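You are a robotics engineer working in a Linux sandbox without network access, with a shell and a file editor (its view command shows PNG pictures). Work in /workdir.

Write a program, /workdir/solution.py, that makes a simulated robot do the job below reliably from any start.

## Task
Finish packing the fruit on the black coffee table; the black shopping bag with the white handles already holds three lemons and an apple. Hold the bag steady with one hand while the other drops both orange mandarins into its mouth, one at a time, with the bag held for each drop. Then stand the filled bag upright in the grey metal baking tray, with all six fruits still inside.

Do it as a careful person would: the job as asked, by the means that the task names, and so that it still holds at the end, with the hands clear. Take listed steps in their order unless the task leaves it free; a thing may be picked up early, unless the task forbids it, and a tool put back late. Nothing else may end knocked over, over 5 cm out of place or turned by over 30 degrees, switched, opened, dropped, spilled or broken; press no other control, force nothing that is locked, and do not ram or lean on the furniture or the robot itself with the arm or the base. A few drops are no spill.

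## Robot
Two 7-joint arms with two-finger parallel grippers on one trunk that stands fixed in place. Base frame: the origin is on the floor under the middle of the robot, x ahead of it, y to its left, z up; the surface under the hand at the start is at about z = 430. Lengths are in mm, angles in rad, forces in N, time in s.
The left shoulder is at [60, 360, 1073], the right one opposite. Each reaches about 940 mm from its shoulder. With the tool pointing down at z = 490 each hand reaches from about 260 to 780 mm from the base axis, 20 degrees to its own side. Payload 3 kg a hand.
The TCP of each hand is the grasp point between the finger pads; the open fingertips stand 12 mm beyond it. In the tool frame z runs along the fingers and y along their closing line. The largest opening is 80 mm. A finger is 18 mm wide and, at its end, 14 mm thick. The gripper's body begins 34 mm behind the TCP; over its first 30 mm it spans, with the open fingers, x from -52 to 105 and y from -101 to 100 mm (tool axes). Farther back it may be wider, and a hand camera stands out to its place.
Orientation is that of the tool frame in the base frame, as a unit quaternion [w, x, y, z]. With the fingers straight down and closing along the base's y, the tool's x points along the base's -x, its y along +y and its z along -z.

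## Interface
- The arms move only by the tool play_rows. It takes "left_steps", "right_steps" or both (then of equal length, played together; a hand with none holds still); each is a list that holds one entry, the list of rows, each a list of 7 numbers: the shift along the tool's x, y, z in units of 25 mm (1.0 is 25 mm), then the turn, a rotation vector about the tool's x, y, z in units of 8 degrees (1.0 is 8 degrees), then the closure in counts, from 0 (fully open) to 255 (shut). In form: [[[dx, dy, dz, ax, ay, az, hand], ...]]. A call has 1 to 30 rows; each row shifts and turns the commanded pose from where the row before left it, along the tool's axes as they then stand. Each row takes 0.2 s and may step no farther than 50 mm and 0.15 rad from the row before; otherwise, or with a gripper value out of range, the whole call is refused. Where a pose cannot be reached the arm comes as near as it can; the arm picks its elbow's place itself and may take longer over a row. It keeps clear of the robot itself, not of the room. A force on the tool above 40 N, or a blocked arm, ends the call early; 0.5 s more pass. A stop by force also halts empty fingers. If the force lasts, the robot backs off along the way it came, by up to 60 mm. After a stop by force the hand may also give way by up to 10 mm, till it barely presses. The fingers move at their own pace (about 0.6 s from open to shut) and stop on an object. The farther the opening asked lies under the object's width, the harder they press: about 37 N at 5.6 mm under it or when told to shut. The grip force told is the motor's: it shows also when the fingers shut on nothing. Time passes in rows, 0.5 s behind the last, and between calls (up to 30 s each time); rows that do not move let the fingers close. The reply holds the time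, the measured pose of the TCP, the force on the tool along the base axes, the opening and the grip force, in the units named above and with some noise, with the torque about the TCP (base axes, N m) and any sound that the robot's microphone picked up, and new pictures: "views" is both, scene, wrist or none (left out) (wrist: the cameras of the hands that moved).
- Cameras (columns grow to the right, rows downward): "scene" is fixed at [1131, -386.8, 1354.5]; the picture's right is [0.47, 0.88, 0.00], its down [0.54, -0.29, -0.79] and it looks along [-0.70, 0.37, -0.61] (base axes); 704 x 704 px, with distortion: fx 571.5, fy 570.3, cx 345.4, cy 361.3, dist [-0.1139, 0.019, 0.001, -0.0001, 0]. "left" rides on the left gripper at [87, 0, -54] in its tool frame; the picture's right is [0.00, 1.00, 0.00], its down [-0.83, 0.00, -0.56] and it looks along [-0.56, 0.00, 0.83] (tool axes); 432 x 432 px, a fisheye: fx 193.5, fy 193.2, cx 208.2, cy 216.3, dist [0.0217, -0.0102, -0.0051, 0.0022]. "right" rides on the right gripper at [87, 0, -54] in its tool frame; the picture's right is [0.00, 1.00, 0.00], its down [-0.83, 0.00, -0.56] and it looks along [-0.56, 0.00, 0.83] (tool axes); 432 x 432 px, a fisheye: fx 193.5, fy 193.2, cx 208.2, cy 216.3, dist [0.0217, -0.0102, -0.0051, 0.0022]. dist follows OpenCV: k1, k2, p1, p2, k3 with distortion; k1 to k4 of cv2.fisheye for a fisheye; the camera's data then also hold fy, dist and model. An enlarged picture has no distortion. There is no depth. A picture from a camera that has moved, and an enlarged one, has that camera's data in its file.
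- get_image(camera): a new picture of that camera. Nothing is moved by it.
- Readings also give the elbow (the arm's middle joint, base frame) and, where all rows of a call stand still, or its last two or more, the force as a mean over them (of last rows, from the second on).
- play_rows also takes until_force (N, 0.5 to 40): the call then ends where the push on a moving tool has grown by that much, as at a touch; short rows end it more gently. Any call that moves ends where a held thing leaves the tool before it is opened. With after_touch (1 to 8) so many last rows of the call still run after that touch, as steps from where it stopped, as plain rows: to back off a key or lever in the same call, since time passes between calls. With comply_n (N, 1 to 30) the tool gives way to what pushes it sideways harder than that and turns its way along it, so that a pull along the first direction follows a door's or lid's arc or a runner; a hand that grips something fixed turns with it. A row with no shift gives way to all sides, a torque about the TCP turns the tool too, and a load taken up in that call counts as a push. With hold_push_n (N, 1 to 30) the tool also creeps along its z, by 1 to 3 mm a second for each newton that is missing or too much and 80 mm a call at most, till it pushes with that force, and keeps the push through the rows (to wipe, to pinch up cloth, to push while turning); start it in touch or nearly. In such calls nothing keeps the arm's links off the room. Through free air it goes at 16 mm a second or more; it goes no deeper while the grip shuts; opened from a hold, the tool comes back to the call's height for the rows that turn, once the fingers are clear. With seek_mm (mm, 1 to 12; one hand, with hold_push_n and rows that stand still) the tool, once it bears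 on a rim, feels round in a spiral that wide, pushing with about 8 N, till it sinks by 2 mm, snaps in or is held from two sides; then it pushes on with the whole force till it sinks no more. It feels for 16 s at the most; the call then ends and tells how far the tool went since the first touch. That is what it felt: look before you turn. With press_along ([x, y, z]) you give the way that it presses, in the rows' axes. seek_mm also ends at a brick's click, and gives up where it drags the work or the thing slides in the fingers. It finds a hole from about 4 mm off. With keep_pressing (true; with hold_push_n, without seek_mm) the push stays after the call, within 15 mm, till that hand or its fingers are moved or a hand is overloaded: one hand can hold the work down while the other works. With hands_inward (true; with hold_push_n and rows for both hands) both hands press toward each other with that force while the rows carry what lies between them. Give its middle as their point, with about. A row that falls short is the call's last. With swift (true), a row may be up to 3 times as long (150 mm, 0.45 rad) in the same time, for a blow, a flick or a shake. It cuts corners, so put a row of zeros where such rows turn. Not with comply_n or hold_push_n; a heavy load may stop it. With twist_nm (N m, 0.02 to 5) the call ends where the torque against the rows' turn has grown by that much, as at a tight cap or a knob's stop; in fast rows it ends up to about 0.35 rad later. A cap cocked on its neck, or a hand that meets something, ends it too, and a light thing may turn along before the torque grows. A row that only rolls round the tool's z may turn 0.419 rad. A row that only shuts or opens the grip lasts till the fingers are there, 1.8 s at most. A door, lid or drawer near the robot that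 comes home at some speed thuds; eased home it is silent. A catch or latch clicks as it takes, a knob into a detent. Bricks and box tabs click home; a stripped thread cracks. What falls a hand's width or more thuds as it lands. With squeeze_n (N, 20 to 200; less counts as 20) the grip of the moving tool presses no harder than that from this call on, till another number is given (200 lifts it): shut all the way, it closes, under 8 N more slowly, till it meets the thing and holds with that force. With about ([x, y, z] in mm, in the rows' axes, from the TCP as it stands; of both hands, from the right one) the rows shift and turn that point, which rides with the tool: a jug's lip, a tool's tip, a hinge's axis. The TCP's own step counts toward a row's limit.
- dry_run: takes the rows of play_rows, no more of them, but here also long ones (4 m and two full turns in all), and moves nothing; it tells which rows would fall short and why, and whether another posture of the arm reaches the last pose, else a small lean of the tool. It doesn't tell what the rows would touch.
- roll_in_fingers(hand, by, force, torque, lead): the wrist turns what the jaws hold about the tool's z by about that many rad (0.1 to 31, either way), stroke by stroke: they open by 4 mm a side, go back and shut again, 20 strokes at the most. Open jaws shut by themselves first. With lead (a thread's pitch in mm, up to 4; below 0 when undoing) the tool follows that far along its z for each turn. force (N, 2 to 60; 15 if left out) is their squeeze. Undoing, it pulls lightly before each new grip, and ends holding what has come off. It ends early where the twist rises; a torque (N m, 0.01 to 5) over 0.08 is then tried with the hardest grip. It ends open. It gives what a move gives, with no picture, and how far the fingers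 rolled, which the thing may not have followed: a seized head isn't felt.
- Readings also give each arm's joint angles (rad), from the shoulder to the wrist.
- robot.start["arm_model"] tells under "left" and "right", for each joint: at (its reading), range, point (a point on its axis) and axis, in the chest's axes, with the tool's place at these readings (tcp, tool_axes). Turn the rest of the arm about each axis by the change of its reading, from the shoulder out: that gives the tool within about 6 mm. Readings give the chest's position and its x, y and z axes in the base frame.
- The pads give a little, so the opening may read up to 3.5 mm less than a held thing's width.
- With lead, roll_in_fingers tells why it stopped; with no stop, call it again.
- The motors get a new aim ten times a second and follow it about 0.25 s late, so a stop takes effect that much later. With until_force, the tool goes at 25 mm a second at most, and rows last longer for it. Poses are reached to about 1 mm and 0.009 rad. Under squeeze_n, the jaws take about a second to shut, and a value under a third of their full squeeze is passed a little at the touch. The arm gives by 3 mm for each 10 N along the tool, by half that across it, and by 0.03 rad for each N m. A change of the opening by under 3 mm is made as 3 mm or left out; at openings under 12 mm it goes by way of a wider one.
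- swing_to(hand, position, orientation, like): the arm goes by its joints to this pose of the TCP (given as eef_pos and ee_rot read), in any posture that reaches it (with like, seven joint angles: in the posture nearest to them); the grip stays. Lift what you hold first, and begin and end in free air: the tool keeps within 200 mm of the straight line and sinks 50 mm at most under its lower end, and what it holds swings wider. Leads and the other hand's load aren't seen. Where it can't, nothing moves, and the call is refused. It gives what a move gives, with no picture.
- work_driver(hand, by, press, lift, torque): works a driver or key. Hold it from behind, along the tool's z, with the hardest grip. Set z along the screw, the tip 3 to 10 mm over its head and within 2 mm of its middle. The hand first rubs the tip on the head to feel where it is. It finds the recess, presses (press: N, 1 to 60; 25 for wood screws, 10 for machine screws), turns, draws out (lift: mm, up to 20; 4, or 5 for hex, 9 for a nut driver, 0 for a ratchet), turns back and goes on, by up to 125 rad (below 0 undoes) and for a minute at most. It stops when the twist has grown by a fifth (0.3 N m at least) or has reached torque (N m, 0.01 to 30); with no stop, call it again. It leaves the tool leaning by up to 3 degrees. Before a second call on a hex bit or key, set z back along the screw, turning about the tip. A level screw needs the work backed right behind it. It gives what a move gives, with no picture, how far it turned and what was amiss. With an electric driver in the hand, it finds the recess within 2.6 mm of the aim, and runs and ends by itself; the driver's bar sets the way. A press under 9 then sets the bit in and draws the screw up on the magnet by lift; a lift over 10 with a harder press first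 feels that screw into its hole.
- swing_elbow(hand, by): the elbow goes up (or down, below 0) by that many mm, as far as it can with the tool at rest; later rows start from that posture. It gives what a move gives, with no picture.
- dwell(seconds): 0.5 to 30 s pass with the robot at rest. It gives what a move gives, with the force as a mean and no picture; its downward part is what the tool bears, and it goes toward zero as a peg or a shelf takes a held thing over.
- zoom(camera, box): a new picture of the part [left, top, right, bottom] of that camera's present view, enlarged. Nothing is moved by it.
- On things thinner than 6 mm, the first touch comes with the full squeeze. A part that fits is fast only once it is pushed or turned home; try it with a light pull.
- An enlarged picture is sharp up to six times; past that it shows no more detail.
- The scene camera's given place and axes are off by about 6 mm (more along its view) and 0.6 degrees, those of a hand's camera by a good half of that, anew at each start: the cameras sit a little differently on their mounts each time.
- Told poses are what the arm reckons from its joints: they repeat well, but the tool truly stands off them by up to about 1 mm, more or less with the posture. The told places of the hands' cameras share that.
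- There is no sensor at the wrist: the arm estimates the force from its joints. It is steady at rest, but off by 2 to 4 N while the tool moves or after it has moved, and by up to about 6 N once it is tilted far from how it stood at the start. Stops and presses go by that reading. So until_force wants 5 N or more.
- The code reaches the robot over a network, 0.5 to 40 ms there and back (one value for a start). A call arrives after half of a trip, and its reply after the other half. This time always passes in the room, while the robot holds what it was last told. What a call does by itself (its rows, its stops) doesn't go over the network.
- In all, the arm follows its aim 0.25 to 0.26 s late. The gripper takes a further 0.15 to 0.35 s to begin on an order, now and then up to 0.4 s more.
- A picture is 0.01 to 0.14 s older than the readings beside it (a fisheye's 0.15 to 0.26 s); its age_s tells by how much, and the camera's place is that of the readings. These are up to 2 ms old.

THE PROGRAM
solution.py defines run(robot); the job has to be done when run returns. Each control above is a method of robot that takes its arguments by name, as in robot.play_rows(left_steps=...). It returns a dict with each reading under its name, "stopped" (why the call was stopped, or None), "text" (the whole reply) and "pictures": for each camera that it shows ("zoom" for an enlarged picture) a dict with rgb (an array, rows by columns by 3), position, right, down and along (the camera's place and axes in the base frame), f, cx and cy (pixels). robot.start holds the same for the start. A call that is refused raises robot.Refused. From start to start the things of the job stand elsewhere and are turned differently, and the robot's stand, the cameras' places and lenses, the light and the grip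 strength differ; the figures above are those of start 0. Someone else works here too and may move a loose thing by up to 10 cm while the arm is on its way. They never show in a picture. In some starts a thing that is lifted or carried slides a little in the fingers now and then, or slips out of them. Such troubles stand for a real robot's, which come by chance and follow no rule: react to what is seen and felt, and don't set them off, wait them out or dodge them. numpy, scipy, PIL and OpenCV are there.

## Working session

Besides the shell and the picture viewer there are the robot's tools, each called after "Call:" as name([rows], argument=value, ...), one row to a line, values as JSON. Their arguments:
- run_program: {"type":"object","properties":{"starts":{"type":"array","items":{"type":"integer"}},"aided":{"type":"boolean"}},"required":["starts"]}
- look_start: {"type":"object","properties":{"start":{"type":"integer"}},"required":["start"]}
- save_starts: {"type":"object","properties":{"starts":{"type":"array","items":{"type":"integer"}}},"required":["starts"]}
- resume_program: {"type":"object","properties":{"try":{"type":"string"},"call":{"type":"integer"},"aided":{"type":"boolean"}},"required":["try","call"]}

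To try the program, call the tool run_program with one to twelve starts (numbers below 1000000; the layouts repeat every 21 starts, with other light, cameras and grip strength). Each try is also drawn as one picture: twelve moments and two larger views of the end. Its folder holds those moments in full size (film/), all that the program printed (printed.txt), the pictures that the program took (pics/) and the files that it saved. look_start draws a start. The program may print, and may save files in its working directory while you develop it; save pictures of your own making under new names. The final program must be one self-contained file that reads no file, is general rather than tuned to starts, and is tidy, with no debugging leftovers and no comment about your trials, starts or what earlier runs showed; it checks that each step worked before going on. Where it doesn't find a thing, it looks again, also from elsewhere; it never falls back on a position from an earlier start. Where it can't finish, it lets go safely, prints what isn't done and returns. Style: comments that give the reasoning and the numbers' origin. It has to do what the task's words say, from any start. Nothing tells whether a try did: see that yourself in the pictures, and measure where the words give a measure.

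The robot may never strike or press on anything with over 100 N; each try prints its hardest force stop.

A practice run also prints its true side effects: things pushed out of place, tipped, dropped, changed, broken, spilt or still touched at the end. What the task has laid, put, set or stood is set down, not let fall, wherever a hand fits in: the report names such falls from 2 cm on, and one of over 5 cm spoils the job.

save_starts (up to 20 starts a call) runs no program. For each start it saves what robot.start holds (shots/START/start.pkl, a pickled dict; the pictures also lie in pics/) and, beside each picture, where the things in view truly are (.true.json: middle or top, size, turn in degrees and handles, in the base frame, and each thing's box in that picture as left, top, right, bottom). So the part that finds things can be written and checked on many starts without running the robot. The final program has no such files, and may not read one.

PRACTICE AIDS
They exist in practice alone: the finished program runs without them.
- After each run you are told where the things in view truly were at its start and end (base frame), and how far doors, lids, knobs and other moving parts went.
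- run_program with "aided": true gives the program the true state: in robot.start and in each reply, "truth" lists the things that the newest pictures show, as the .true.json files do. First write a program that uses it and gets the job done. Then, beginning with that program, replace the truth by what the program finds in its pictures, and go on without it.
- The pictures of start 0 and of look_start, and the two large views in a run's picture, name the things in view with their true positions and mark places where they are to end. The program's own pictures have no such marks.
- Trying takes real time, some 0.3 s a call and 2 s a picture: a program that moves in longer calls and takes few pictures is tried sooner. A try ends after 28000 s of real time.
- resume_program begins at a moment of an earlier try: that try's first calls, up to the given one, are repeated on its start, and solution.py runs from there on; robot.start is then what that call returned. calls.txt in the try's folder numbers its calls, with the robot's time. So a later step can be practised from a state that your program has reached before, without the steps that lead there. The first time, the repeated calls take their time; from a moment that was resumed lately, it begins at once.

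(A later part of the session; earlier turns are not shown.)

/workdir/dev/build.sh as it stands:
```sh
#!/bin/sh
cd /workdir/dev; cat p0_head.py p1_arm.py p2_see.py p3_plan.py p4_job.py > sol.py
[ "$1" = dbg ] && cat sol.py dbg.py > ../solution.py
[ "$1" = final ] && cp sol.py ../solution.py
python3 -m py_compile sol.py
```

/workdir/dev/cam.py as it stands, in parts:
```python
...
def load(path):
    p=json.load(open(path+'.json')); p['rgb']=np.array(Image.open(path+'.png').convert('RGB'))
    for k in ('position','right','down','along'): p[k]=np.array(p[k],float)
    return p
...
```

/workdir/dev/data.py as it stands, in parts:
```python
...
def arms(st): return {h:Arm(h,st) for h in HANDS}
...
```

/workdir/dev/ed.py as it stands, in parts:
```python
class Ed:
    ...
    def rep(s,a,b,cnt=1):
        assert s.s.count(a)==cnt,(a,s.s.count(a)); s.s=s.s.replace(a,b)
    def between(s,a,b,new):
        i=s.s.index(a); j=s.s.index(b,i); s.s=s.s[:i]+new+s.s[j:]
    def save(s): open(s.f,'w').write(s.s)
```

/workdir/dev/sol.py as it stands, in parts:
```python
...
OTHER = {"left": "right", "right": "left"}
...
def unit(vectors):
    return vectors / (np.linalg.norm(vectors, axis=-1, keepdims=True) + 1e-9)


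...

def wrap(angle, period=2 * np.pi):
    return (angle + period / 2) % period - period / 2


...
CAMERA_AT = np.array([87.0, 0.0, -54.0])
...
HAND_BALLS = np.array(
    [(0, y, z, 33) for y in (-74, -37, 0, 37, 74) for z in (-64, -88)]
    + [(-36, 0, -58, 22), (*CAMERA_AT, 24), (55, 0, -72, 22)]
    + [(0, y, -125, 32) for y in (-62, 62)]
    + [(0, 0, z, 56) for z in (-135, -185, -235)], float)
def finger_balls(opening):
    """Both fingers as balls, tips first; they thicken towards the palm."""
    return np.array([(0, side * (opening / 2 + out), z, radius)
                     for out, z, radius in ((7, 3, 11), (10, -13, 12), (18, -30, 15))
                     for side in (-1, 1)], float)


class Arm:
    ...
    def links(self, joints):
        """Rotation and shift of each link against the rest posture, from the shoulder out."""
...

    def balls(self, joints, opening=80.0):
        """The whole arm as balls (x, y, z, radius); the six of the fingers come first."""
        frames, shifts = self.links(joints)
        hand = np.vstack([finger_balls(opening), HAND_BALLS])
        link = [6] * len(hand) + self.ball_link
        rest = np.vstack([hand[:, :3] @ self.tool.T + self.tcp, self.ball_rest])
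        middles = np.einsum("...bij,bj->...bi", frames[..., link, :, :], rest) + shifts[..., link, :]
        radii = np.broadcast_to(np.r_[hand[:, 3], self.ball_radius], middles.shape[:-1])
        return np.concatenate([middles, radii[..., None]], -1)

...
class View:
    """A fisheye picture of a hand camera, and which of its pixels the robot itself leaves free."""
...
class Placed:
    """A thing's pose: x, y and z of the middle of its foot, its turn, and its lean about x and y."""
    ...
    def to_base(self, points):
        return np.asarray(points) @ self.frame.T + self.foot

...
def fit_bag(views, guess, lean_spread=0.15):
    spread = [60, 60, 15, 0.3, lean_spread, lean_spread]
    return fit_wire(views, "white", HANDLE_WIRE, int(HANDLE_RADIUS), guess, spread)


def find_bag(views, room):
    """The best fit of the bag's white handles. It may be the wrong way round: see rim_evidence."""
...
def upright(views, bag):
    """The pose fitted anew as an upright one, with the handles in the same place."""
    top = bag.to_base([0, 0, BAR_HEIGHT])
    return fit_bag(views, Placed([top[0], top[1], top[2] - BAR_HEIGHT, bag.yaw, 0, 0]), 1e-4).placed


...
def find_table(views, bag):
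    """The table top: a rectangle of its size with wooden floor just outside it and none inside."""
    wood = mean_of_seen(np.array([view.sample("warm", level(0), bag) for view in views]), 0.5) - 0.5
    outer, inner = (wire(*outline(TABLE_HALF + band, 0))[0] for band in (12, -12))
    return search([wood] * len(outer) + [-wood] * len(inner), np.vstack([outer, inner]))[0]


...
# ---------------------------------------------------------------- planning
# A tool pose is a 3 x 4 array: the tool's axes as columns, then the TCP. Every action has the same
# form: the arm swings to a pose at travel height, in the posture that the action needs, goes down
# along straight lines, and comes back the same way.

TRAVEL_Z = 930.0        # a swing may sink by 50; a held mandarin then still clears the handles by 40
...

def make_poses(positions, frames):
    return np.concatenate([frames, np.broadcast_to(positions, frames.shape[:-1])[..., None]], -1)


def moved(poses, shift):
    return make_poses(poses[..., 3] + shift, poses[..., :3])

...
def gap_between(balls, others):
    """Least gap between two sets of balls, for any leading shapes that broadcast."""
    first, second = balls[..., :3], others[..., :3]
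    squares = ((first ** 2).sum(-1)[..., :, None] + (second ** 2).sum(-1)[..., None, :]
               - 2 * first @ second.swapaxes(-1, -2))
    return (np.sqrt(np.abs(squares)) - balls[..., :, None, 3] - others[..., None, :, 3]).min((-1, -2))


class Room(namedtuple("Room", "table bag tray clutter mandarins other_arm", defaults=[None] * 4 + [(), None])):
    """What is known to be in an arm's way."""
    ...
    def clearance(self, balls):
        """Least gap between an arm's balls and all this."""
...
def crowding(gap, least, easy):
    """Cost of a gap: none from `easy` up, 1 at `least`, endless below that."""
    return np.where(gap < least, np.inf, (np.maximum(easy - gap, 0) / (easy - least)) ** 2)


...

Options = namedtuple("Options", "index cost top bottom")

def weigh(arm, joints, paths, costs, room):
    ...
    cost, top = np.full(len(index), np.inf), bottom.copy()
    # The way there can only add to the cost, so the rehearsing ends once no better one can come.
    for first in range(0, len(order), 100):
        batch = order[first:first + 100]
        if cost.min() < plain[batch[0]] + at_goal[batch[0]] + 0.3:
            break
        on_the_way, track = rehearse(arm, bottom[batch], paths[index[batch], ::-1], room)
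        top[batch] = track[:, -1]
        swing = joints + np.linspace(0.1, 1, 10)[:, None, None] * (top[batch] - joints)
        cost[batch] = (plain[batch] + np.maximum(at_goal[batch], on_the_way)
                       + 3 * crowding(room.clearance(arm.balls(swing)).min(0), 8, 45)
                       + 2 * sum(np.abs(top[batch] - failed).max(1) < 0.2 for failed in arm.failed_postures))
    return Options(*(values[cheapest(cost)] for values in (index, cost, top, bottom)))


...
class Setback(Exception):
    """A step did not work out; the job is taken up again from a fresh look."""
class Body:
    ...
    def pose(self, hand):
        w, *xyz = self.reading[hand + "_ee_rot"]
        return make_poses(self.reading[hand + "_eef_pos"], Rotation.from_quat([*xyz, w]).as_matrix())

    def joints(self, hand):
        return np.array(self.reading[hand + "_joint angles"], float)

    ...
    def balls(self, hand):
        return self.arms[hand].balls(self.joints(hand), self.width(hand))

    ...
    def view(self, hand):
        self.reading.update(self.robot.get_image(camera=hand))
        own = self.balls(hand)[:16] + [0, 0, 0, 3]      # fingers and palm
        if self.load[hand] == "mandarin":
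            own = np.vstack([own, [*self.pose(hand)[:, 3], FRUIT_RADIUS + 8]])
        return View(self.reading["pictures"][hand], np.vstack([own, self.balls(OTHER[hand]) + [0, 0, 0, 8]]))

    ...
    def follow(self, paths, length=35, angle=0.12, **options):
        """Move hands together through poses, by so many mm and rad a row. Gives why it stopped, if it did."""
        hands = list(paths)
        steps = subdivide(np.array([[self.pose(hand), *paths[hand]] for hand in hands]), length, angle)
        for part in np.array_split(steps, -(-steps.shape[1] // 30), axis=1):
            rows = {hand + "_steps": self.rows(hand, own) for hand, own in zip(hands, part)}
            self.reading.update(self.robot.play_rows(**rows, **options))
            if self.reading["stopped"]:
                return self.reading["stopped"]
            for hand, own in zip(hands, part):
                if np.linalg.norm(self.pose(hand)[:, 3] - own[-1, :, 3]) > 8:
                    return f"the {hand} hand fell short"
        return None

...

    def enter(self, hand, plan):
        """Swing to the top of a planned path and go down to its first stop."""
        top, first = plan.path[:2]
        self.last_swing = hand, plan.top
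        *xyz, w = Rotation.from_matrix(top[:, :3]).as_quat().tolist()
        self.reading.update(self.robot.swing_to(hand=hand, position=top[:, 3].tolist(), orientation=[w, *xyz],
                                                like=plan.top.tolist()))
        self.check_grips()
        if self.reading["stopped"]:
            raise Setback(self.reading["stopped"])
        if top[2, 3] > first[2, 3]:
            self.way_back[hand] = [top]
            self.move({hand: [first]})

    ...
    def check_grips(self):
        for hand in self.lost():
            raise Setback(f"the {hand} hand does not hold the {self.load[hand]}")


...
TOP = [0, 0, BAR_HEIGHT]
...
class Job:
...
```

Call:
run_program(starts=[224,225,226,227,228,229,230,231,232])

```text
start 224: the program ran to its end; ended at 190 s after 125 calls; force stops 0; side effects: none; picture: runs/037_start224/film.png
truly, at the start (base frame, mm): shopping bag middle [440.0, 289.0, 619.0], turned 0.0 degrees; mandarin middle [612.0, 47.0, 454.0], turned 17.0 degrees; mandarin middle [433.0, 78.0, 454.0], turned -122.0 degrees; baking sheet middle [586.0, -207.0, 439.0], turned 75.0 degrees
truly, at the end (base frame, mm): shopping bag middle [585.0, -206.0, 623.0], turned -15.0 degrees; mandarin middle [624.0, -235.0, 462.0], turned -26.0 degrees; mandarin middle [661.0, -185.0, 466.0], turned 102.0 degrees; baking sheet middle [586.0, -207.0, 439.0], turned 75.0 degrees
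Done: the bag stands in the tray with all its fruit.

start 225: the program ran to its end; ended at 246 s after 137 calls; force stops 0; side effects: none; picture: runs/037_start225/film.png
truly, at the start (base frame, mm): shopping bag middle [440.0, 299.0, 619.0], turned 0.0 degrees; mandarin middle [586.0, 106.0, 454.0], turned -6.0 degrees; mandarin middle [346.0, 92.0, 454.0], turned 54.0 degrees; baking sheet middle [607.0, -213.0, 439.0], turned 2.0 degrees
truly, at the end (base frame, mm): shopping bag middle [613.0, -218.0, 623.0], turned 93.0 degrees; mandarin middle [602.0, -245.0, 462.0], turned -87.0 degrees; mandarin middle [595.0, -183.0, 462.0], turned -87.0 degrees; baking sheet middle [607.0, -213.0, 439.0], turned 2.0 degrees
Done: the bag stands in the tray with all its fruit.

start 226: the program ran to its end; ended at 284 s after 196 calls; force stops 0; side effects: none; picture: runs/037_start226/film.png
truly, at the start (base frame, mm): shopping bag middle [482.0, 130.0, 619.0], turned 0.0 degrees; mandarin middle [671.0, -60.0, 454.0], turned 138.0 degrees; mandarin middle [507.0, -72.0, 454.0], turned -142.0 degrees; baking sheet middle [532.0, -310.0, 439.0], turned 90.0 degrees
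truly, at the end (base frame, mm): shopping bag middle [533.0, -307.0, 623.0], turned 2.0 degrees; mandarin middle [511.0, -208.0, 509.0], turned 40.0 degrees; mandarin middle [514.0, -311.0, 462.0], turned -84.0 degrees; baking sheet middle [532.0, -310.0, 439.0], turned 90.0 degrees
Setback: the bag is no longer where it was
Setback: the mandarin does not show in the bag
Setback: the mandarin does not show in the bag
Done: the bag stands in the tray with all its fruit.

start 227: the program ran to its end; ended at 69 s after 44 calls; force stops 0; side effects: none; picture: runs/037_start227/film.png
truly, at the start (base frame, mm): shopping bag middle [395.0, 180.0, 619.0], turned 0.0 degrees; mandarin middle [588.0, 19.0, 454.0], turned -173.0 degrees; mandarin middle [353.0, -29.0, 454.0], turned -109.0 degrees; baking sheet middle [529.0, -365.0, 439.0], turned 15.0 degrees
truly, at the end (base frame, mm): shopping bag middle [395.0, 180.0, 619.0], turned 0.0 degrees; mandarin middle [588.0, 19.0, 454.0], turned -173.0 degrees; mandarin middle [466.0, -141.0, 454.0], turned -69.0 degrees; baking sheet middle [529.0, -365.0, 439.0], turned 15.0 degrees
Setback: it found no way there; nothing moved
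Setback: it found no way there; nothing moved
Setback: it found no way there; nothing moved
Setback: it found no way there; nothing moved
Setback: it found no way there; nothing moved
Setback: it found no way there; nothing moved
Setback: it found no way there; nothing moved
Setback: it found no way there; nothing moved
Setback: it found no way there; nothing moved
Setback: it found no way there; nothing moved
Setback: it found no way there; nothing moved
Setback: it found no way there; nothing moved
Not done: the bag has not been seen to stand upright in the tray.
Not done: 2 of the mandarins still lie on the table.

start 228: the program ran to its end; ended at 225 s after 141 calls; force stops 0; side effects: none; picture: runs/037_start228/film.png
truly, at the start (base frame, mm): shopping bag middle [356.0, 230.0, 619.0], turned 0.0 degrees; mandarin middle [484.0, 36.0, 454.0], turned -155.0 degrees; mandarin middle [301.0, 41.0, 454.0], turned 51.0 degrees; baking sheet middle [505.0, -318.0, 439.0], turned 12.0 degrees
truly, at the end (base frame, mm): shopping bag middle [506.0, -320.0, 623.0], turned 102.0 degrees; mandarin middle [523.0, -313.0, 462.0], turned 141.0 degrees; mandarin middle [457.0, -261.0, 467.0], turned 119.0 degrees; baking sheet middle [505.0, -318.0, 439.0], turned 12.0 degrees
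Setback: the mandarin does not show in the bag
Done: the bag stands in the tray with all its fruit.

start 229: the program ran to its end; ended at 193 s after 125 calls; force stops 0; side effects: none; picture: runs/037_start229/film.png
truly, at the start (base frame, mm): shopping bag middle [399.0, 180.0, 619.0], turned 0.0 degrees; mandarin middle [546.0, 15.0, 454.0], turned -96.0 degrees; mandarin middle [359.0, -29.0, 454.0], turned 54.0 degrees; baking sheet middle [565.0, -360.0, 439.0], turned 54.0 degrees
truly, at the end (base frame, mm): shopping bag middle [573.0, -355.0, 623.0], turned -36.0 degrees; mandarin middle [553.0, -348.0, 465.0], turned -6.0 degrees; mandarin middle [609.0, -362.0, 462.0], turned 169.0 degrees; baking sheet middle [565.0, -360.0, 439.0], turned 54.0 degrees
Done: the bag stands in the tray with all its fruit.

start 230: the program ran to its end; ended at 182 s after 121 calls; force stops 0; side effects: none; picture: runs/037_start230/film.png
truly, at the start (base frame, mm): shopping bag middle [440.0, 243.0, 619.0], turned 0.0 degrees; mandarin middle [541.0, 54.0, 454.0], turned 94.0 degrees; mandarin middle [357.0, 57.0, 454.0], turned 11.0 degrees; baking sheet middle [490.0, -197.0, 439.0], turned 90.0 degrees
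truly, at the end (base frame, mm): shopping bag middle [494.0, -197.0, 623.0], turned 0.0 degrees; mandarin middle [498.0, -219.0, 462.0], turned 50.0 degrees; mandarin middle [560.0, -169.0, 467.0], turned -34.0 degrees; baking sheet middle [490.0, -197.0, 439.0], turned 90.0 degrees
Done: the bag stands in the tray with all its fruit.

start 231: the program ran to its end; ended at 179 s after 110 calls; force stops 0; side effects: none; picture: runs/037_start231/film.png
truly, at the start (base frame, mm): shopping bag middle [371.0, 180.0, 619.0], turned 0.0 degrees; mandarin middle [464.0, -14.0, 454.0], turned 3.0 degrees; mandarin middle [289.0, -79.0, 454.0], turned -33.0 degrees; baking sheet middle [581.0, -319.0, 439.0], turned 81.0 degrees
truly, at the end (base frame, mm): shopping bag middle [584.0, -315.0, 623.0], turned -10.0 degrees; mandarin middle [629.0, -301.0, 466.0], turned 170.0 degrees; mandarin middle [561.0, -290.0, 462.0], turned -59.0 degrees; baking sheet middle [581.0, -319.0, 439.0], turned 81.0 degrees
Done: the bag stands in the tray with all its fruit.

start 232: the program ran to its end; ended at 176 s after 110 calls; force stops 0; side effects: none; picture: runs/037_start232/film.png
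truly, at the start (base frame, mm): shopping bag middle [499.0, 180.0, 619.0], turned 0.0 degrees; mandarin middle [529.0, -72.0, 454.0], turned 129.0 degrees; mandarin middle [413.0, -24.0, 454.0], turned 95.0 degrees; baking sheet middle [603.0, -350.0, 439.0], turned 97.0 degrees
truly, at the end (base frame, mm): shopping bag middle [605.0, -348.0, 623.0], turned 8.0 degrees; mandarin middle [622.0, -362.0, 466.0], turned 60.0 degrees; mandarin middle [566.0, -347.0, 462.0], turned 37.0 degrees; baking sheet middle [603.0, -350.0, 439.0], turned 97.0 degrees
Done: the bag stands in the tray with all its fruit.
```

```bash
cd /workdir/dev && cat ../runs/037_start227/calls.txt | tr '\n' ';' | sed 's/ s / /g; s/get_image/img/g; s/play_rows/rows/g'; echo; ./build.sh dbg
```

```text
1 1.5 swing_to;2 2.8 swing_to;3 2.8 img;4 2.9 img;5 10.7 swing_to;6 12.0 rows;7 12.0 img;8 12.0 img;9 13.3 rows;10 16.8 rows;11 16.8 img;12 16.8 img;13 21.3 rows;14 25.2 swing_to;15 27.9 rows;16 28.0 img;17 28.9 rows;18 32.2 rows;19 32.2 img;20 34.4 rows;21 38.9 rows;22 43.8 swing_to;23 46.5 rows;24 48.0 rows;25 50.8 rows;26 52.7 rows;27 57.2 rows;28 59.4 rows;29 60.7 rows;30 62.4 rows;31 64.8 swing_to;32 69.2 swing_to;
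```

View /workdir/runs/037_start227/film.png

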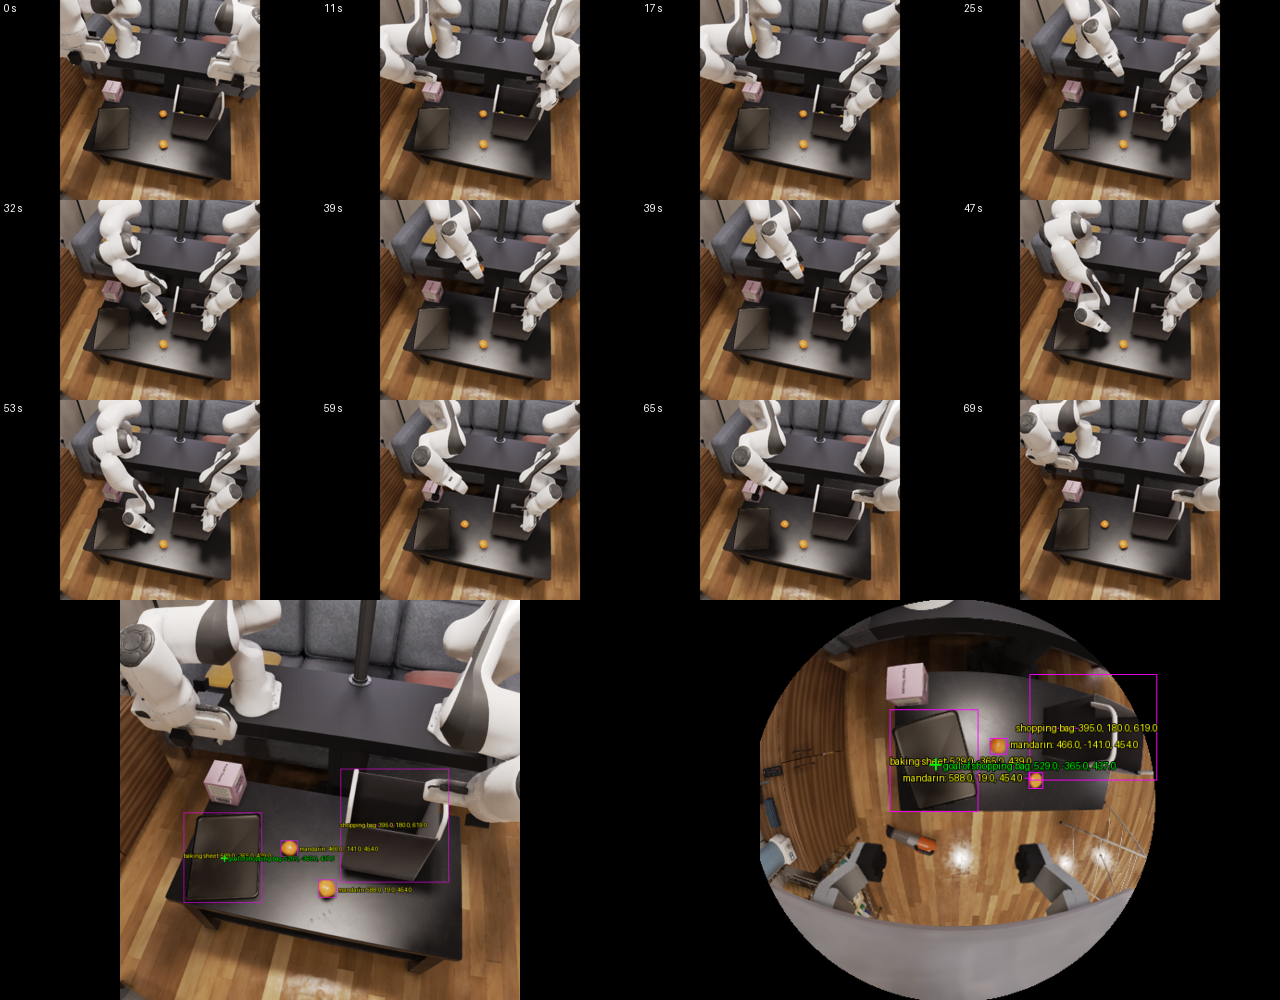

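Call:
run_program(starts=[227], aided=true)

```text
start 227: the program ran to its end; ended at 269 s after 152 calls; force stops 0; side effects: none; picture: runs/038_start227/film.png
truly, at the start (base frame, mm): shopping bag middle [395.0, 180.0, 619.0], turned 0.0 degrees; mandarin middle [588.0, 19.0, 454.0], turned -173.0 degrees; mandarin middle [353.0, -29.0, 454.0], turned -109.0 degrees; baking sheet middle [529.0, -365.0, 439.0], turned 15.0 degrees
truly, at the end (base frame, mm): shopping bag middle [529.0, -370.0, 623.0], turned 106.0 degrees; mandarin middle [434.0, -385.0, 509.0], turned 63.0 degrees; mandarin middle [548.0, -344.0, 466.0], turned 138.0 degrees; baking sheet middle [529.0, -365.0, 439.0], turned 15.0 degrees
Done: the bag stands in the tray with all its fruit.
```

```bash
cd /workdir/dev && cat > x1.py <<'EOF'

def tcp_of(arm, joints):
    f, s = arm.links(joints)
    return make_poses(f[..., 6, :, :] @ arm.tcp + s[..., 6, :], f[..., 6, :, :] @ arm.tool)
def stats(body, hand, top):
    arm = body.arms[hand]; q = body.joints(hand)
    Q = q + np.linspace(0, 1, 21)[:, None] * (top - q); P = tcp_of(arm, Q)[..., 3]
    d = P[-1] - P[0]; t = np.clip((P - P[0]) @ d / (d @ d + 1e-9), 0, 1)
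    off = np.linalg.norm(P - P[0] - t[:, None] * d, axis=1).max()
    off2 = np.linalg.norm(P - P[0] - np.linspace(0, 1, 21)[:, None] * d, axis=1).max()
    return 'off %.0f/%.0f sink %.0f gap %.0f dq %s' % (off, off2, min(P[0, 2], P[-1, 2]) - P[:, 2].min(), gap_between(arm.balls(Q), body.balls(OTHER[hand])).min(), np.round(top - q, 2).tolist())
def run(robot):
    import pickle
    start = dict(pickle.load(open('/workdir/shots/17/start.pkl', 'rb'))) if 'arm_model' not in robot.start else {}
    for k, v in start.items(): robot.start.setdefault(k, v)
    job = Job(robot); b = job.body; b.load = dict(left='rim', right='mandarin')
    job.room = Room(bag=Placed([396, 180, 430, 0, 0, 0]))
    print('q', b.joints('right').tolist(), b.joints('left').tolist(), b.pose('right')[:, 3])
    for name, plan in (('drop', job.plan(plan_drop, 'right')), ('park', job.plan(plan_look, 'right', np.array([520, -290, 1100.]), [0.0]))):
        print(name, np.round(plan.path[0][:, 3]), stats(b, 'right', plan.top))
    q = b.joints('right')
    for n in (1, 2, 4):
        try:
            for part in np.arange(1, n + 1) / n:
                top = q + part * (plan.top - q); pose = tcp_of(b.arms['right'], top)
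                *xyz, w = Rotation.from_matrix(pose[:, :3]).as_quat().tolist()
                print(n, part, stats(b, 'right', top))
                b.reading.update(robot.swing_to(hand='right', position=pose[:, 3].tolist(), orientation=[w, *xyz], like=top.tolist()))
                print('  ok', np.abs(top - b.joints('right')).max())
            break
        except robot.Refused as e: print('  refused', e); q = b.joints('right')
EOF
ls /workdir/shots | head -30 | tr '\n' ' '; cat sol.py x1.py > ../solution.py
```

```text
0 1 10 11 12 13 14 15 16 17 18 19 2 20 21 22 23 24 25 26 27 28 29 3 30 31 32 33 34 35 
```

Call:
resume_program(try="037_start227", call=21)

```text
start 227: the program ran to its end; ended at 44 s after 3 calls; force stops 0; side effects: shopper is still touched; mandarin is still touched; picture: runs/039_start227/film.png
truly, at the start (base frame, mm): shopping bag middle [395.0, 180.0, 619.0], turned 0.0 degrees; mandarin middle [588.0, 19.0, 454.0], turned -173.0 degrees; mandarin middle [353.0, -29.0, 454.0], turned -109.0 degrees; baking sheet middle [529.0, -365.0, 439.0], turned 15.0 degrees
truly, at the end (base frame, mm): shopping bag middle [394.0, 180.0, 619.0], turned 0.0 degrees; mandarin middle [588.0, 19.0, 454.0], turned -173.0 degrees; mandarin middle [566.0, -289.0, 1001.0], turned 118.0 degrees; baking sheet middle [529.0, -365.0, 439.0], turned 15.0 degrees; lemon middle [444.0, 260.0, 461.0], turned 0.0 degrees; apple middle [445.0, 100.0, 468.0], turned 0.0 degrees; lemon middle [364.0, 259.0, 461.0], turned 1.0 degrees; lemon middle [365.0, 99.0, 461.0], turned 0.0 degrees
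q [-1.253, 0.356, 1.848, 2.649, 0.138, 0.56, -1.604] [-0.326, 0.663, 0.515, 2.487, 0.147, 0.024, 1.515] [378.1 -67.5 930.4]
drop [304. 133. 930.] off 127/134 sink 125 gap 49 dq [3.4, -0.1, -2.9, -0.22, -0.98, -0.35, 2.58]
park [ 565. -290. 1008.] off 55/59 sink 15 gap 178 dq [1.34, -0.06, -1.82, -0.84, -0.08, 1.04, 1.71]
1 1.0 off 55/59 sink 15 gap 178 dq [1.34, -0.06, -1.82, -0.84, -0.08, 1.04, 1.71]
  refused it found no way there; nothing moved
2 0.5 off 10/12 sink 2 gap 178 dq [0.67, -0.03, -0.91, -0.42, -0.04, 0.52, 0.85]
  ok 0.011895137951301996
2 1.0 off 20/21 sink 0 gap 262 dq [0.68, -0.04, -0.92, -0.42, -0.03, 0.52, 0.85]
  ok 0.0050911176415480985
```

```bash
cd /workdir/dev && cat > e60.py <<'EOF'
from ed import Ed
e=Ed('p1_arm.py')
e.rep("""    def balls(self, joints, opening=80.0):
""","""    def pose(self, joints):
        frames, shifts = self.links(joints)
        hand = frames[..., 6, :, :]
        return make_poses(hand @ self.tcp + shifts[..., 6, :], hand @ self.tool)

    def balls(self, joints, opening=80.0):
""")
e.save()
e=Ed('p3_plan.py')
e.rep("""def make_poses(positions, frames):
    return np.concatenate([frames, np.broadcast_to(positions, frames.shape[:-1])[..., None]], -1)


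""","")
e.rep("""# A tool pose is a 3 x 4 array: the tool's axes as columns, then the TCP. Every action has the same
# form: the arm swings to a pose at travel height, in the posture that the action needs, goes down
# along straight lines, and comes back the same way.
""","""# Every action has the same form: the arm swings to a pose at travel height, in the posture that the
# action needs, goes down along straight lines, and comes back the same way.
""")
e.rep("""        swing = joints + np.linspace(0.1, 1, 10)[:, None, None] * (top[batch] - joints)
        cost[batch] = (plain[batch] + np.maximum(at_goal[batch], on_the_way)
                       + 3 * crowding(room.clearance(arm.balls(swing)).min(0), 8, 45)
""","""        cost[batch] = (plain[batch] + np.maximum(at_goal[batch], on_the_way) + swing_cost(arm, joints, top[batch], room)
""")
e.rep("""Options = namedtuple(""","""def swing_cost(arm, joints, ends, room):
    \"\"\"Cost of swings: for passing near things, and for sagging by about the 50 that the robot allows.\"\"\"
    postures = joints + np.linspace(0, 1, 11)[:, None, None] * (ends - joints)
    heights = arm.pose(postures)[..., 2, 3]
    sag = np.minimum(heights[0], heights[-1]) - heights.min(0)
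    return 3 * crowding(room.clearance(arm.balls(postures[1:])).min(0), 8, 45) + 3 * (sag > 45)


Options = namedtuple(""")
e.save()
e=Ed('p0_head.py')
e.rep("""def wrap(angle""","""def make_poses(positions, frames):
    \"\"\"A tool pose is a 3 x 4 array: the tool's axes as columns, then the TCP.\"\"\"
    return np.concatenate([frames, np.broadcast_to(positions, frames.shape[:-1])[..., None]], -1)


def wrap(angle""")
e.save()
e=Ed('p4_job.py')
e.between("""    def enter(self, hand, plan):
""","""        if top[2, 3] > first[2, 3]:
""","""    def swing(self, hand, pose, posture, halvings=3):
        \"\"\"Swing to a pose. The robot may refuse a long swing and yet take its halves, along the same way.\"\"\"
        *xyz, w = Rotation.from_matrix(pose[:, :3]).as_quat().tolist()
        try:
            self.reading.update(self.robot.swing_to(hand=hand, position=pose[:, 3].tolist(), orientation=[w, *xyz],
                                                    like=posture.tolist()))
        except self.robot.Refused:
            if not halvings:
                raise
            midway = (self.joints(hand) + posture) / 2
            self.swing(hand, self.arms[hand].pose(midway), midway, halvings - 1)
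            self.swing(hand, pose, posture, halvings - 1)
        self.check_grips()
        if self.reading["stopped"]:
            raise Setback(self.reading["stopped"])

    def enter(self, hand, plan):
        \"\"\"Swing to the top of a planned path and go down to its first stop.\"\"\"
        top, first = plan.path[:2]
        self.last_swing = hand, plan.top
        self.swing(hand, top, plan.top)
""")
e.save()
EOF
python3 e60.py && ./build.sh && awk 'length>120' sol.py; sed -n 1,60p ../runs/037_start226/calls.txt | tr '\n' ';' | sed 's/ s / /g; s/get_image/img/g; s/play_rows/rows/g'; ls ../runs/037_start226/pics | grep png | head -24 | tr '\n' ' '; cat tplan6.py | head -50
```

```text
1 1.4 swing_to;2 2.9 swing_to;3 2.9 img;4 3.0 img;5 10.6 swing_to;6 11.9 rows;7 11.9 img;8 12.0 img;9 13.8 rows;10 16.2 swing_to;11 16.2 img;12 16.3 img;13 24.6 swing_to;14 26.1 rows;15 26.1 img;16 26.1 img;17 27.3 rows;18 30.6 rows;19 30.7 img;20 30.7 img;21 34.7 rows;22 37.0 swing_to;23 39.8 rows;24 39.8 img;25 40.7 rows;26 44.0 rows;27 44.1 img;28 46.4 rows;29 50.8 rows;30 54.6 swing_to;31 56.3 rows;32 57.2 rows;33 60.5 rows;34 62.2 rows;35 64.4 rows;36 64.4 img;37 67.7 swing_to;38 67.8 img;39 70.1 swing_to;40 71.0 rows;41 71.0 img;42 71.7 rows;43 73.7 swing_to;44 75.7 swing_to;45 76.4 rows;46 76.4 img;47 77.3 rows;48 78.7 swing_to;49 82.1 swing_to;50 83.0 rows;51 83.0 img;52 83.7 rows;53 86.7 swing_to;54 89.0 swing_to;55 89.7 rows;56 89.8 img;57 90.5 rows;58 92.2 swing_to;59 95.4 swing_to;60 96.2 rows;000_left.png 000_right.png 000_scene.png 003_left.png 004_right.png 008_left.png 009_right.png 013_left.png 014_right.png 018_left.png 019_right.png 023_left.png 024_right.png 029_right.png 033_right.png 045_left.png 048_right.png 051_right.png 057_right.png 063_right.png 069_right.png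 075_right.png 081_right.png 087_right.png from tplan import *
import importlib.util
for s in map(int,sys.argv[1:]):
    room,A,Q=setup(s); t=time.time(); room=room._replace(mandarins=[])
    Q={h:plan_look(A[h],Q[h],Room(),np.array([520,290*SIDE[h],1100.]),[0.]).top for h in HANDS}
    first='right' if room.bag.foot[1]<0 else 'left'
    c=plan_carry(A,Q,first,room,Placed([*room.tray.foot[:2],434,room.tray.yaw,0,0]),4.5)
    if not c: print(s,'carry NONE'); continue
    _,way=plan_way(room,room.bag,c.end); J={}
    for h in HANDS:
        poses=ring_poses(c.rings[h],[room.bag,*way,c.end],np.r_[0,np.linspace(0,1,len(way)),1])
        path=np.concatenate([c.plans[h].path[-1:],poses,descents(backed_off(poses[-1],HOVER))[::-1]])
        tr=rehearse(A[h],c.plans[h].bottom[None],path[None],Room())[1][0]; J[h]=tr[-1]; print("%.2f"%tr[:,3].min(),end=" ")
    R=room._replace(bag=c.end); log=[]
    def aside(h,x=520,y=290):
        p=plan_look(A[h],J[h],R._replace(other_arm=A[OTHER[h]].balls(J[OTHER[h]])),np.array([x,y*SIDE[h],1100.]),[0.])
        log.append(h[0]+('o' if y>300 else '')+('%.1f'%p.cost if p else 'X'))
        if p: J[h]=p.top
        return bool(p)
    for h in HANDS:
        if not aside(h): aside(OTHER[h],380,680); aside(h); aside(OTHER[h])
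    print(s,'carry %.1f'%c.cost,'swing %.0f'%np.degrees(c.end.yaw-room.bag.yaw),[np.array(c.rings[h]).astype(int).tolist() for h in HANDS],log,'%.1fs'%(time.time()-t),flush=True)
    c2=plan_carry(A,Q,'right' if c.end.foot[1]<0 else 'left',R,Placed([*room.tray.foot[:2],434,room.tray.yaw,0,0]),4.5)
    print('      regrip',c2 and ('%.1f'%c2.cost,[np.array(c2.rings[h]).astype(int).tolist() for h in HANDS]),'%.1fs'%(time.time()-t),flush=True)
```

```bash
cd /workdir/dev && cat > t62.py <<'EOF'
from sol import *
import json
P='/workdir/runs/037_start226/pics/'
def pic(n):
    p=json.load(open(P+n+'.json')); p['rgb']=cv2.imread(P+n+'.png')[...,::-1].copy(); return p
def tool(p):
    A=np.array([[0,1,0],[-.83,0,-.56],[-.56,0,.83]]); A=unit(A); R=np.array([p['right'],p['down'],p['along']]).T@A
    return R,np.array(p['position'])-R@CAMERA_AT
def balls(p):
    R,t=tool(p); b=np.vstack([finger_balls(80),HAND_BALLS]); return np.c_[b[:,:3]@R.T+t,b[:,3]]
def views(a,b):
    a,b=pic(a),pic(b); return [View(x,np.vstack([balls(x)[:16]+[0,0,0,3],balls(y)+[0,0,0,8]])) for x,y in((a,b),(b,a))]
sh=lambda f:(np.round(f.placed.to_base(TOP)),round(np.degrees(f.placed.yaw)),round(np.degrees(f.placed.lean),1),round(f.share,2),f.visible)
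v=views('003_left','004_right'); f=find_bag(v,Room()); print(sh(f)); b=upright(v,f.placed); print(b.pose)
room=Room(table=find_table(v,b),bag=b)
for a in (('008_left','009_right'),('013_left','014_right'),('018_left','019_right')):
    v=views(*a); print(sh(find_bag(v,room)),sh(fit_bag(v,b)))
cv2.imwrite('v.png',np.hstack([cv2.imread(P+n+'.png') for n in ('003_left','008_left','009_right')]))
EOF
python3 t62.py
```

```text
(array([479., 132., 794.]), 0, np.float64(0.8), np.float64(1.0), np.int64(24))
[4.78214862e+02 1.32122023e+02 4.21726018e+02 1.82071100e-03
 1.05999985e-08 1.43506335e-08]
(array([478., 103., 818.]), 4, np.float64(5.0), np.float64(0.81), np.int64(21)) (array([478., 103., 818.]), 4, np.float64(5.0), np.float64(0.81), np.int64(21))
(array([478., 133., 795.]), 0, np.float64(0.8), np.float64(1.0), np.int64(24)) (array([478., 133., 795.]), 0, np.float64(0.8), np.float64(1.0), np.int64(24))
(array([481., 133., 796.]), 0, np.float64(1.4), np.float64(1.0), np.int64(24)) (array([481., 133., 796.]), 0, np.float64(1.4), np.float64(1.0), np.int64(24))
```

View /workdir/dev/v.png

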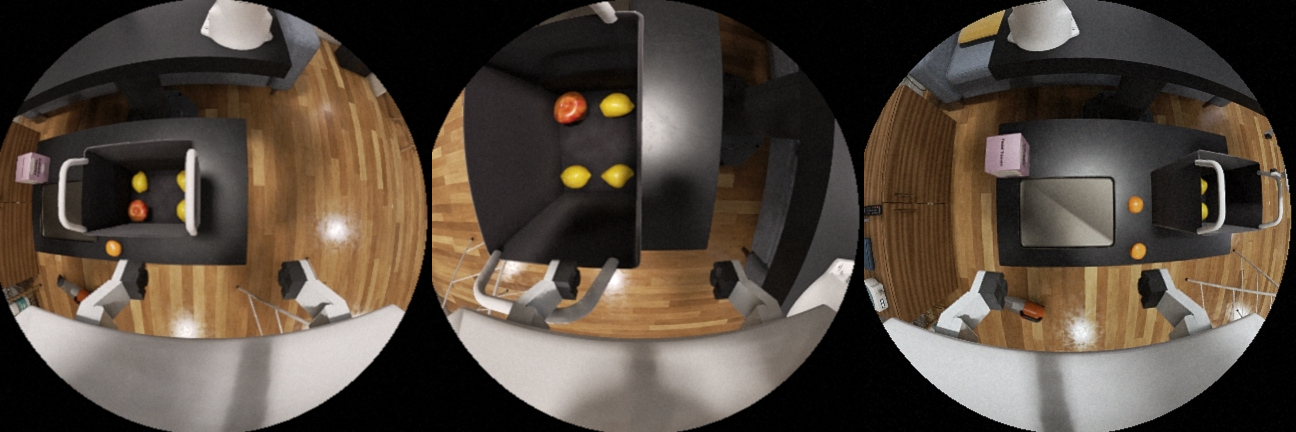

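```bash
cd /workdir/dev && python3 tplan6.py 17 13 8 | cut -c1-170 && ./build.sh final && cmp sol.py ../solution.py && cp sol.py old/sol_e60.py
```

```text
1.03 1.67 17 carry 8.3 swing 105 [[1, 28, 1, -15, 0, 15, 9], [-1, -19, 0, 15, 0, 15, 0]] ['l3.6', 'r0.3'] 8.5s
      regrip ('11.4', [[1, 28, 1, 15, 18, 15, 9], [-1, -19, 1, 15, 0, 15, 0]]) 14.0s
1.76 1.54 13 carry 11.1 swing 99 [[1, 28, 1, -30, 0, 15, 0], [-1, -19, 0, 30, 0, 30, 0]] ['l0.2', 'r0.4'] 8.3s
      regrip ('7.0', [[1, 28, 1, 15, 0, 15, 0], [-1, -19, 0, 30, 0, 30, 0]]) 16.0s
1.12 1.64 8 carry 3.6 swing 6 [[-1, 4, 1, 30, 0, 30, 0], [1, 4, 1, 15, 0, 30, 0]] ['l0.9', 'r0.2'] 2.1s
      regrip ('3.6', [[-1, 4, 1, 15, 0, 30, 0], [1, 4, 1, 30, 0, 30, 0]]) 3.4s
```

Call:
run_program(starts=[248,269,290,250,271,244,265,249,243,239,238,247])

```text
start 248: the program ran to its end; ended at 436 s after 280 calls; force stops 0; side effects: none; picture: runs/040_start248/film.png
truly, at the start (base frame, mm): shopping bag middle [395.0, 180.0, 619.0], turned 0.0 degrees; mandarin middle [588.0, 19.0, 454.0], turned -173.0 degrees; mandarin middle [353.0, -29.0, 454.0], turned -109.0 degrees; baking sheet middle [529.0, -365.0, 439.0], turned 15.0 degrees
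truly, at the end (base frame, mm): shopping bag middle [529.0, -368.0, 623.0], turned 104.0 degrees; mandarin middle [622.0, -338.0, 511.0], turned -80.0 degrees; mandarin middle [526.0, -331.0, 462.0], turned 126.0 degrees; baking sheet middle [529.0, -365.0, 439.0], turned 15.0 degrees
Setback: the left hand fell short
Setback: the mandarin does not show in the bag
Setback: the bag is not where the hands are
Done: the bag stands in the tray with all its fruit.

start 269: the program ran to its end; ended at 264 s after 152 calls; force stops 0; side effects: none; picture: runs/040_start269/film.png
truly, at the start (base frame, mm): shopping bag middle [395.0, 180.0, 619.0], turned 0.0 degrees; mandarin middle [588.0, 19.0, 454.0], turned -173.0 degrees; mandarin middle [353.0, -29.0, 454.0], turned -109.0 degrees; baking sheet middle [529.0, -365.0, 439.0], turned 15.0 degrees
truly, at the end (base frame, mm): shopping bag middle [529.0, -369.0, 623.0], turned 106.0 degrees; mandarin middle [527.0, -400.0, 462.0], turned -123.0 degrees; mandarin middle [506.0, -305.0, 466.0], turned 0.0 degrees; baking sheet middle [529.0, -365.0, 439.0], turned 15.0 degrees
Done: the bag stands in the tray with all its fruit.

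start 290: the program ran to its end; ended at 248 s after 138 calls; force stops 0; side effects: none; picture: runs/040_start290/film.png
truly, at the start (base frame, mm): shopping bag middle [395.0, 180.0, 619.0], turned 0.0 degrees; mandarin middle [588.0, 19.0, 454.0], turned -173.0 degrees; mandarin middle [353.0, -29.0, 454.0], turned -109.0 degrees; baking sheet middle [529.0, -365.0, 439.0], turned 15.0 degrees
truly, at the end (base frame, mm): shopping bag middle [533.0, -377.0, 623.0], turned 105.0 degrees; mandarin middle [531.0, -310.0, 462.0], turned -75.0 degrees; mandarin middle [573.0, -406.0, 462.0], turned -68.0 degrees; baking sheet middle [529.0, -365.0, 439.0], turned 15.0 degrees
Done: the bag stands in the tray with all its fruit.

start 250: the program ran to its end; ended at 210 s after 131 calls; force stops 0; side effects: none; picture: runs/040_start250/film.png
truly, at the start (base frame, mm): shopping bag middle [399.0, 180.0, 619.0], turned 0.0 degrees; mandarin middle [546.0, 15.0, 454.0], turned -96.0 degrees; mandarin middle [359.0, -29.0, 454.0], turned 54.0 degrees; baking sheet middle [565.0, -360.0, 439.0], turned 54.0 degrees
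truly, at the end (base frame, mm): shopping bag middle [582.0, -364.0, 623.0], turned -36.0 degrees; mandarin middle [633.0, -406.0, 466.0], turned -130.0 degrees; mandarin middle [594.0, -337.0, 462.0], turned -148.0 degrees; baking sheet middle [565.0, -360.0, 439.0], turned 54.0 degrees
Done: the bag stands in the tray with all its fruit.

start 271: the program ran to its end; ended at 199 s after 133 calls; force stops 0; side effects: none; picture: runs/040_start271/film.png
truly, at the start (base frame, mm): shopping bag middle [399.0, 180.0, 619.0], turned 0.0 degrees; mandarin middle [546.0, 15.0, 454.0], turned -96.0 degrees; mandarin middle [359.0, -29.0, 454.0], turned 54.0 degrees; baking sheet middle [565.0, -360.0, 439.0], turned 54.0 degrees
truly, at the end (base frame, mm): shopping bag middle [581.0, -363.0, 623.0], turned -36.0 degrees; mandarin middle [621.0, -366.0, 465.0], turned 49.0 degrees; mandarin middle [577.0, -328.0, 462.0], turned -112.0 degrees; baking sheet middle [565.0, -360.0, 439.0], turned 54.0 degrees
Done: the bag stands in the tray with all its fruit.

start 244: the program ran to its end; ended at 207 s after 114 calls; force stops 0; side effects: none; picture: runs/040_start244/film.png
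truly, at the start (base frame, mm): shopping bag middle [333.0, 230.0, 619.0], turned 0.0 degrees; mandarin middle [544.0, -25.0, 454.0], turned 64.0 degrees; mandarin middle [370.0, 36.0, 454.0], turned 0.0 degrees; baking sheet middle [457.0, -258.0, 439.0], turned 9.0 degrees
truly, at the end (base frame, mm): shopping bag middle [457.0, -262.0, 623.0], turned 99.0 degrees; mandarin middle [431.0, -202.0, 466.0], turned 114.0 degrees; mandarin middle [427.0, -267.0, 466.0], turned -77.0 degrees; baking sheet middle [457.0, -258.0, 439.0], turned 9.0 degrees
Done: the bag stands in the tray with all its fruit.

start 265: the program ran to its end; ended at 226 s after 143 calls; force stops 0; side effects: none; picture: runs/040_start265/film.png
truly, at the start (base frame, mm): shopping bag middle [333.0, 230.0, 619.0], turned 0.0 degrees; mandarin middle [544.0, -25.0, 454.0], turned 64.0 degrees; mandarin middle [370.0, 36.0, 454.0], turned 0.0 degrees; baking sheet middle [457.0, -258.0, 439.0], turned 9.0 degrees
truly, at the end (base frame, mm): shopping bag middle [458.0, -262.0, 623.0], turned 98.0 degrees; mandarin middle [431.0, -298.0, 466.0], turned -35.0 degrees; mandarin middle [419.0, -198.0, 467.0], turned 11.0 degrees; baking sheet middle [457.0, -258.0, 439.0], turned 9.0 degrees
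Setback: it found no way there; nothing moved
Setback: it found no way there; nothing moved
Done: the bag stands in the tray with all its fruit.

start 249: the program ran to its end; ended at 187 s after 111 calls; force stops 0; side effects: none; picture: runs/040_start249/film.png
truly, at the start (base frame, mm): shopping bag middle [356.0, 230.0, 619.0], turned 0.0 degrees; mandarin middle [484.0, 36.0, 454.0], turned -155.0 degrees; mandarin middle [301.0, 41.0, 454.0], turned 51.0 degrees; baking sheet middle [505.0, -318.0, 439.0], turned 12.0 degrees
truly, at the end (base frame, mm): shopping bag middle [507.0, -325.0, 623.0], turned 100.0 degrees; mandarin middle [516.0, -256.0, 468.0], turned 128.0 degrees; mandarin middle [470.0, -286.0, 465.0], turned -118.0 degrees; baking sheet middle [505.0, -318.0, 439.0], turned 12.0 degrees
Done: the bag stands in the tray with all its fruit.

start 243: the program ran to its end; ended at 188 s after 111 calls; force stops 0; side effects: none; picture: runs/040_start243/film.png
truly, at the start (base frame, mm): shopping bag middle [440.0, 224.0, 619.0], turned 0.0 degrees; mandarin middle [557.0, -32.0, 454.0], turned 23.0 degrees; mandarin middle [343.0, 23.0, 454.0], turned 52.0 degrees; baking sheet middle [568.0, -295.0, 439.0], turned 6.0 degrees
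truly, at the end (base frame, mm): shopping bag middle [568.0, -299.0, 623.0], turned 96.0 degrees; mandarin middle [558.0, -230.0, 466.0], turned -150.0 degrees; mandarin middle [548.0, -294.0, 462.0], turned -48.0 degrees; baking sheet middle [568.0, -295.0, 439.0], turned 6.0 degrees
Done: the bag stands in the tray with all its fruit.

start 239: the program ran to its end; ended at 280 s after 166 calls; force stops 0; side effects: none; picture: runs/040_start239/film.png
truly, at the start (base frame, mm): shopping bag middle [691.0, -280.0, 619.0], turned 180.0 degrees; mandarin middle [522.0, -185.0, 454.0], turned 140.0 degrees; mandarin middle [605.0, -89.0, 454.0], turned 91.0 degrees; baking sheet middle [587.0, 251.0, 439.0], turned -84.0 degrees
truly, at the end (base frame, mm): shopping bag middle [584.0, 249.0, 623.0], turned -174.0 degrees; mandarin middle [599.0, 284.0, 465.0], turned 92.0 degrees; mandarin middle [656.0, 237.0, 466.0], turned 84.0 degrees; baking sheet middle [587.0, 251.0, 439.0], turned -84.0 degrees
Done: the bag stands in the tray with all its fruit.

start 238: the program ran to its end; ended at 268 s after 152 calls; force stops 0; side effects: none; picture: runs/040_start238/film.png
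truly, at the start (base frame, mm): shopping bag middle [440.0, 314.0, 619.0], turned 0.0 degrees; mandarin middle [598.0, 227.0, 454.0], turned -176.0 degrees; mandarin middle [385.0, 116.0, 454.0], turned -153.0 degrees; baking sheet middle [578.0, -284.0, 439.0], turned -82.0 degrees
truly, at the end (base frame, mm): shopping bag middle [577.0, -283.0, 623.0], turned 7.0 degrees; mandarin middle [601.0, -297.0, 466.0], turned 3.0 degrees; mandarin middle [644.0, -261.0, 466.0], turned 94.0 degrees; baking sheet middle [578.0, -284.0, 439.0], turned -82.0 degrees
Done: the bag stands in the tray with all its fruit.

start 247: the program ran to its end; ended at 164 s after 110 calls; force stops 0; side effects: none; picture: runs/040_start247/film.png
truly, at the start (base frame, mm): shopping bag middle [482.0, 130.0, 619.0], turned 0.0 degrees; mandarin middle [671.0, -60.0, 454.0], turned 138.0 degrees; mandarin middle [507.0, -72.0, 454.0], turned -142.0 degrees; baking sheet middle [532.0, -310.0, 439.0], turned 90.0 degrees
truly, at the end (base frame, mm): shopping bag middle [536.0, -309.0, 623.0], turned 0.0 degrees; mandarin middle [561.0, -293.0, 466.0], turned -59.0 degrees; mandarin middle [505.0, -323.0, 462.0], turned -86.0 degrees; baking sheet middle [532.0, -310.0, 439.0], turned 90.0 degrees
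Done: the bag stands in the tray with all its fruit.
```

```bash
cd /workdir/dev && ./build.sh dbg; for s in 248 265 250; do echo $s; awk '{print $2,$4}' ../runs/040_start$s/calls.txt | sed 's/get_image/i/; s/play_rows/r/; s/swing_to/S/' | awk '{printf "%s%s", (NR%10==0? " ["NR"]":""), $2}'; echo; done
```

```text
248
SSiiSriir [10]riirSrirri [20]rrSrrrrrir [30]rrSSrirrrS [40]iiSriirrii [50]rSrirrirrS [60]SrrrrriSiS [70]rirSSrirSS [80]rirSSrirSS [90]rirSSrirSr [100]rrSiiSrirS [110]SrirSrirSS [120]rSriirriir [130]riiriiriir [140]iiriiriiri [150]iriiriirii [160]riiriirrii [170]rSSiiSrirS [180]SrirSrirSS [190]rSriirriir [200]riirrriirS [210]SiiSrirSSr [220]irSrirSSrS [230]riirriirri [240]iriiriirii [250]rriiriirii [260]riiriirrii [270]rSSiiSrirS
265
SSiiSriir [10]riirSrirri [20]rrSrrrrriS [30]rirrirrSSr [40]rrrrirrrSS [50]iiSrirSSri [60]rSrirSSrSr [70]iirriirrii [80]riirriirri [90]irriiriiri [100]iriirriiri [110]iriiriirii [120]rriirSSSii [130]SrirS
250
SSiiSriir [10]riirSrirri [20]rrSrrrrriS [30]rirrirrSrr [40]rrrirrrSSi [50]iSrirSSrir [60]SrirSSrSri [70]irriirriir [80]iirriirrii [90]rriiriirii [100]riiriiriir [110]iiriiriirr [120]iirSSiiSri [130]rS
```

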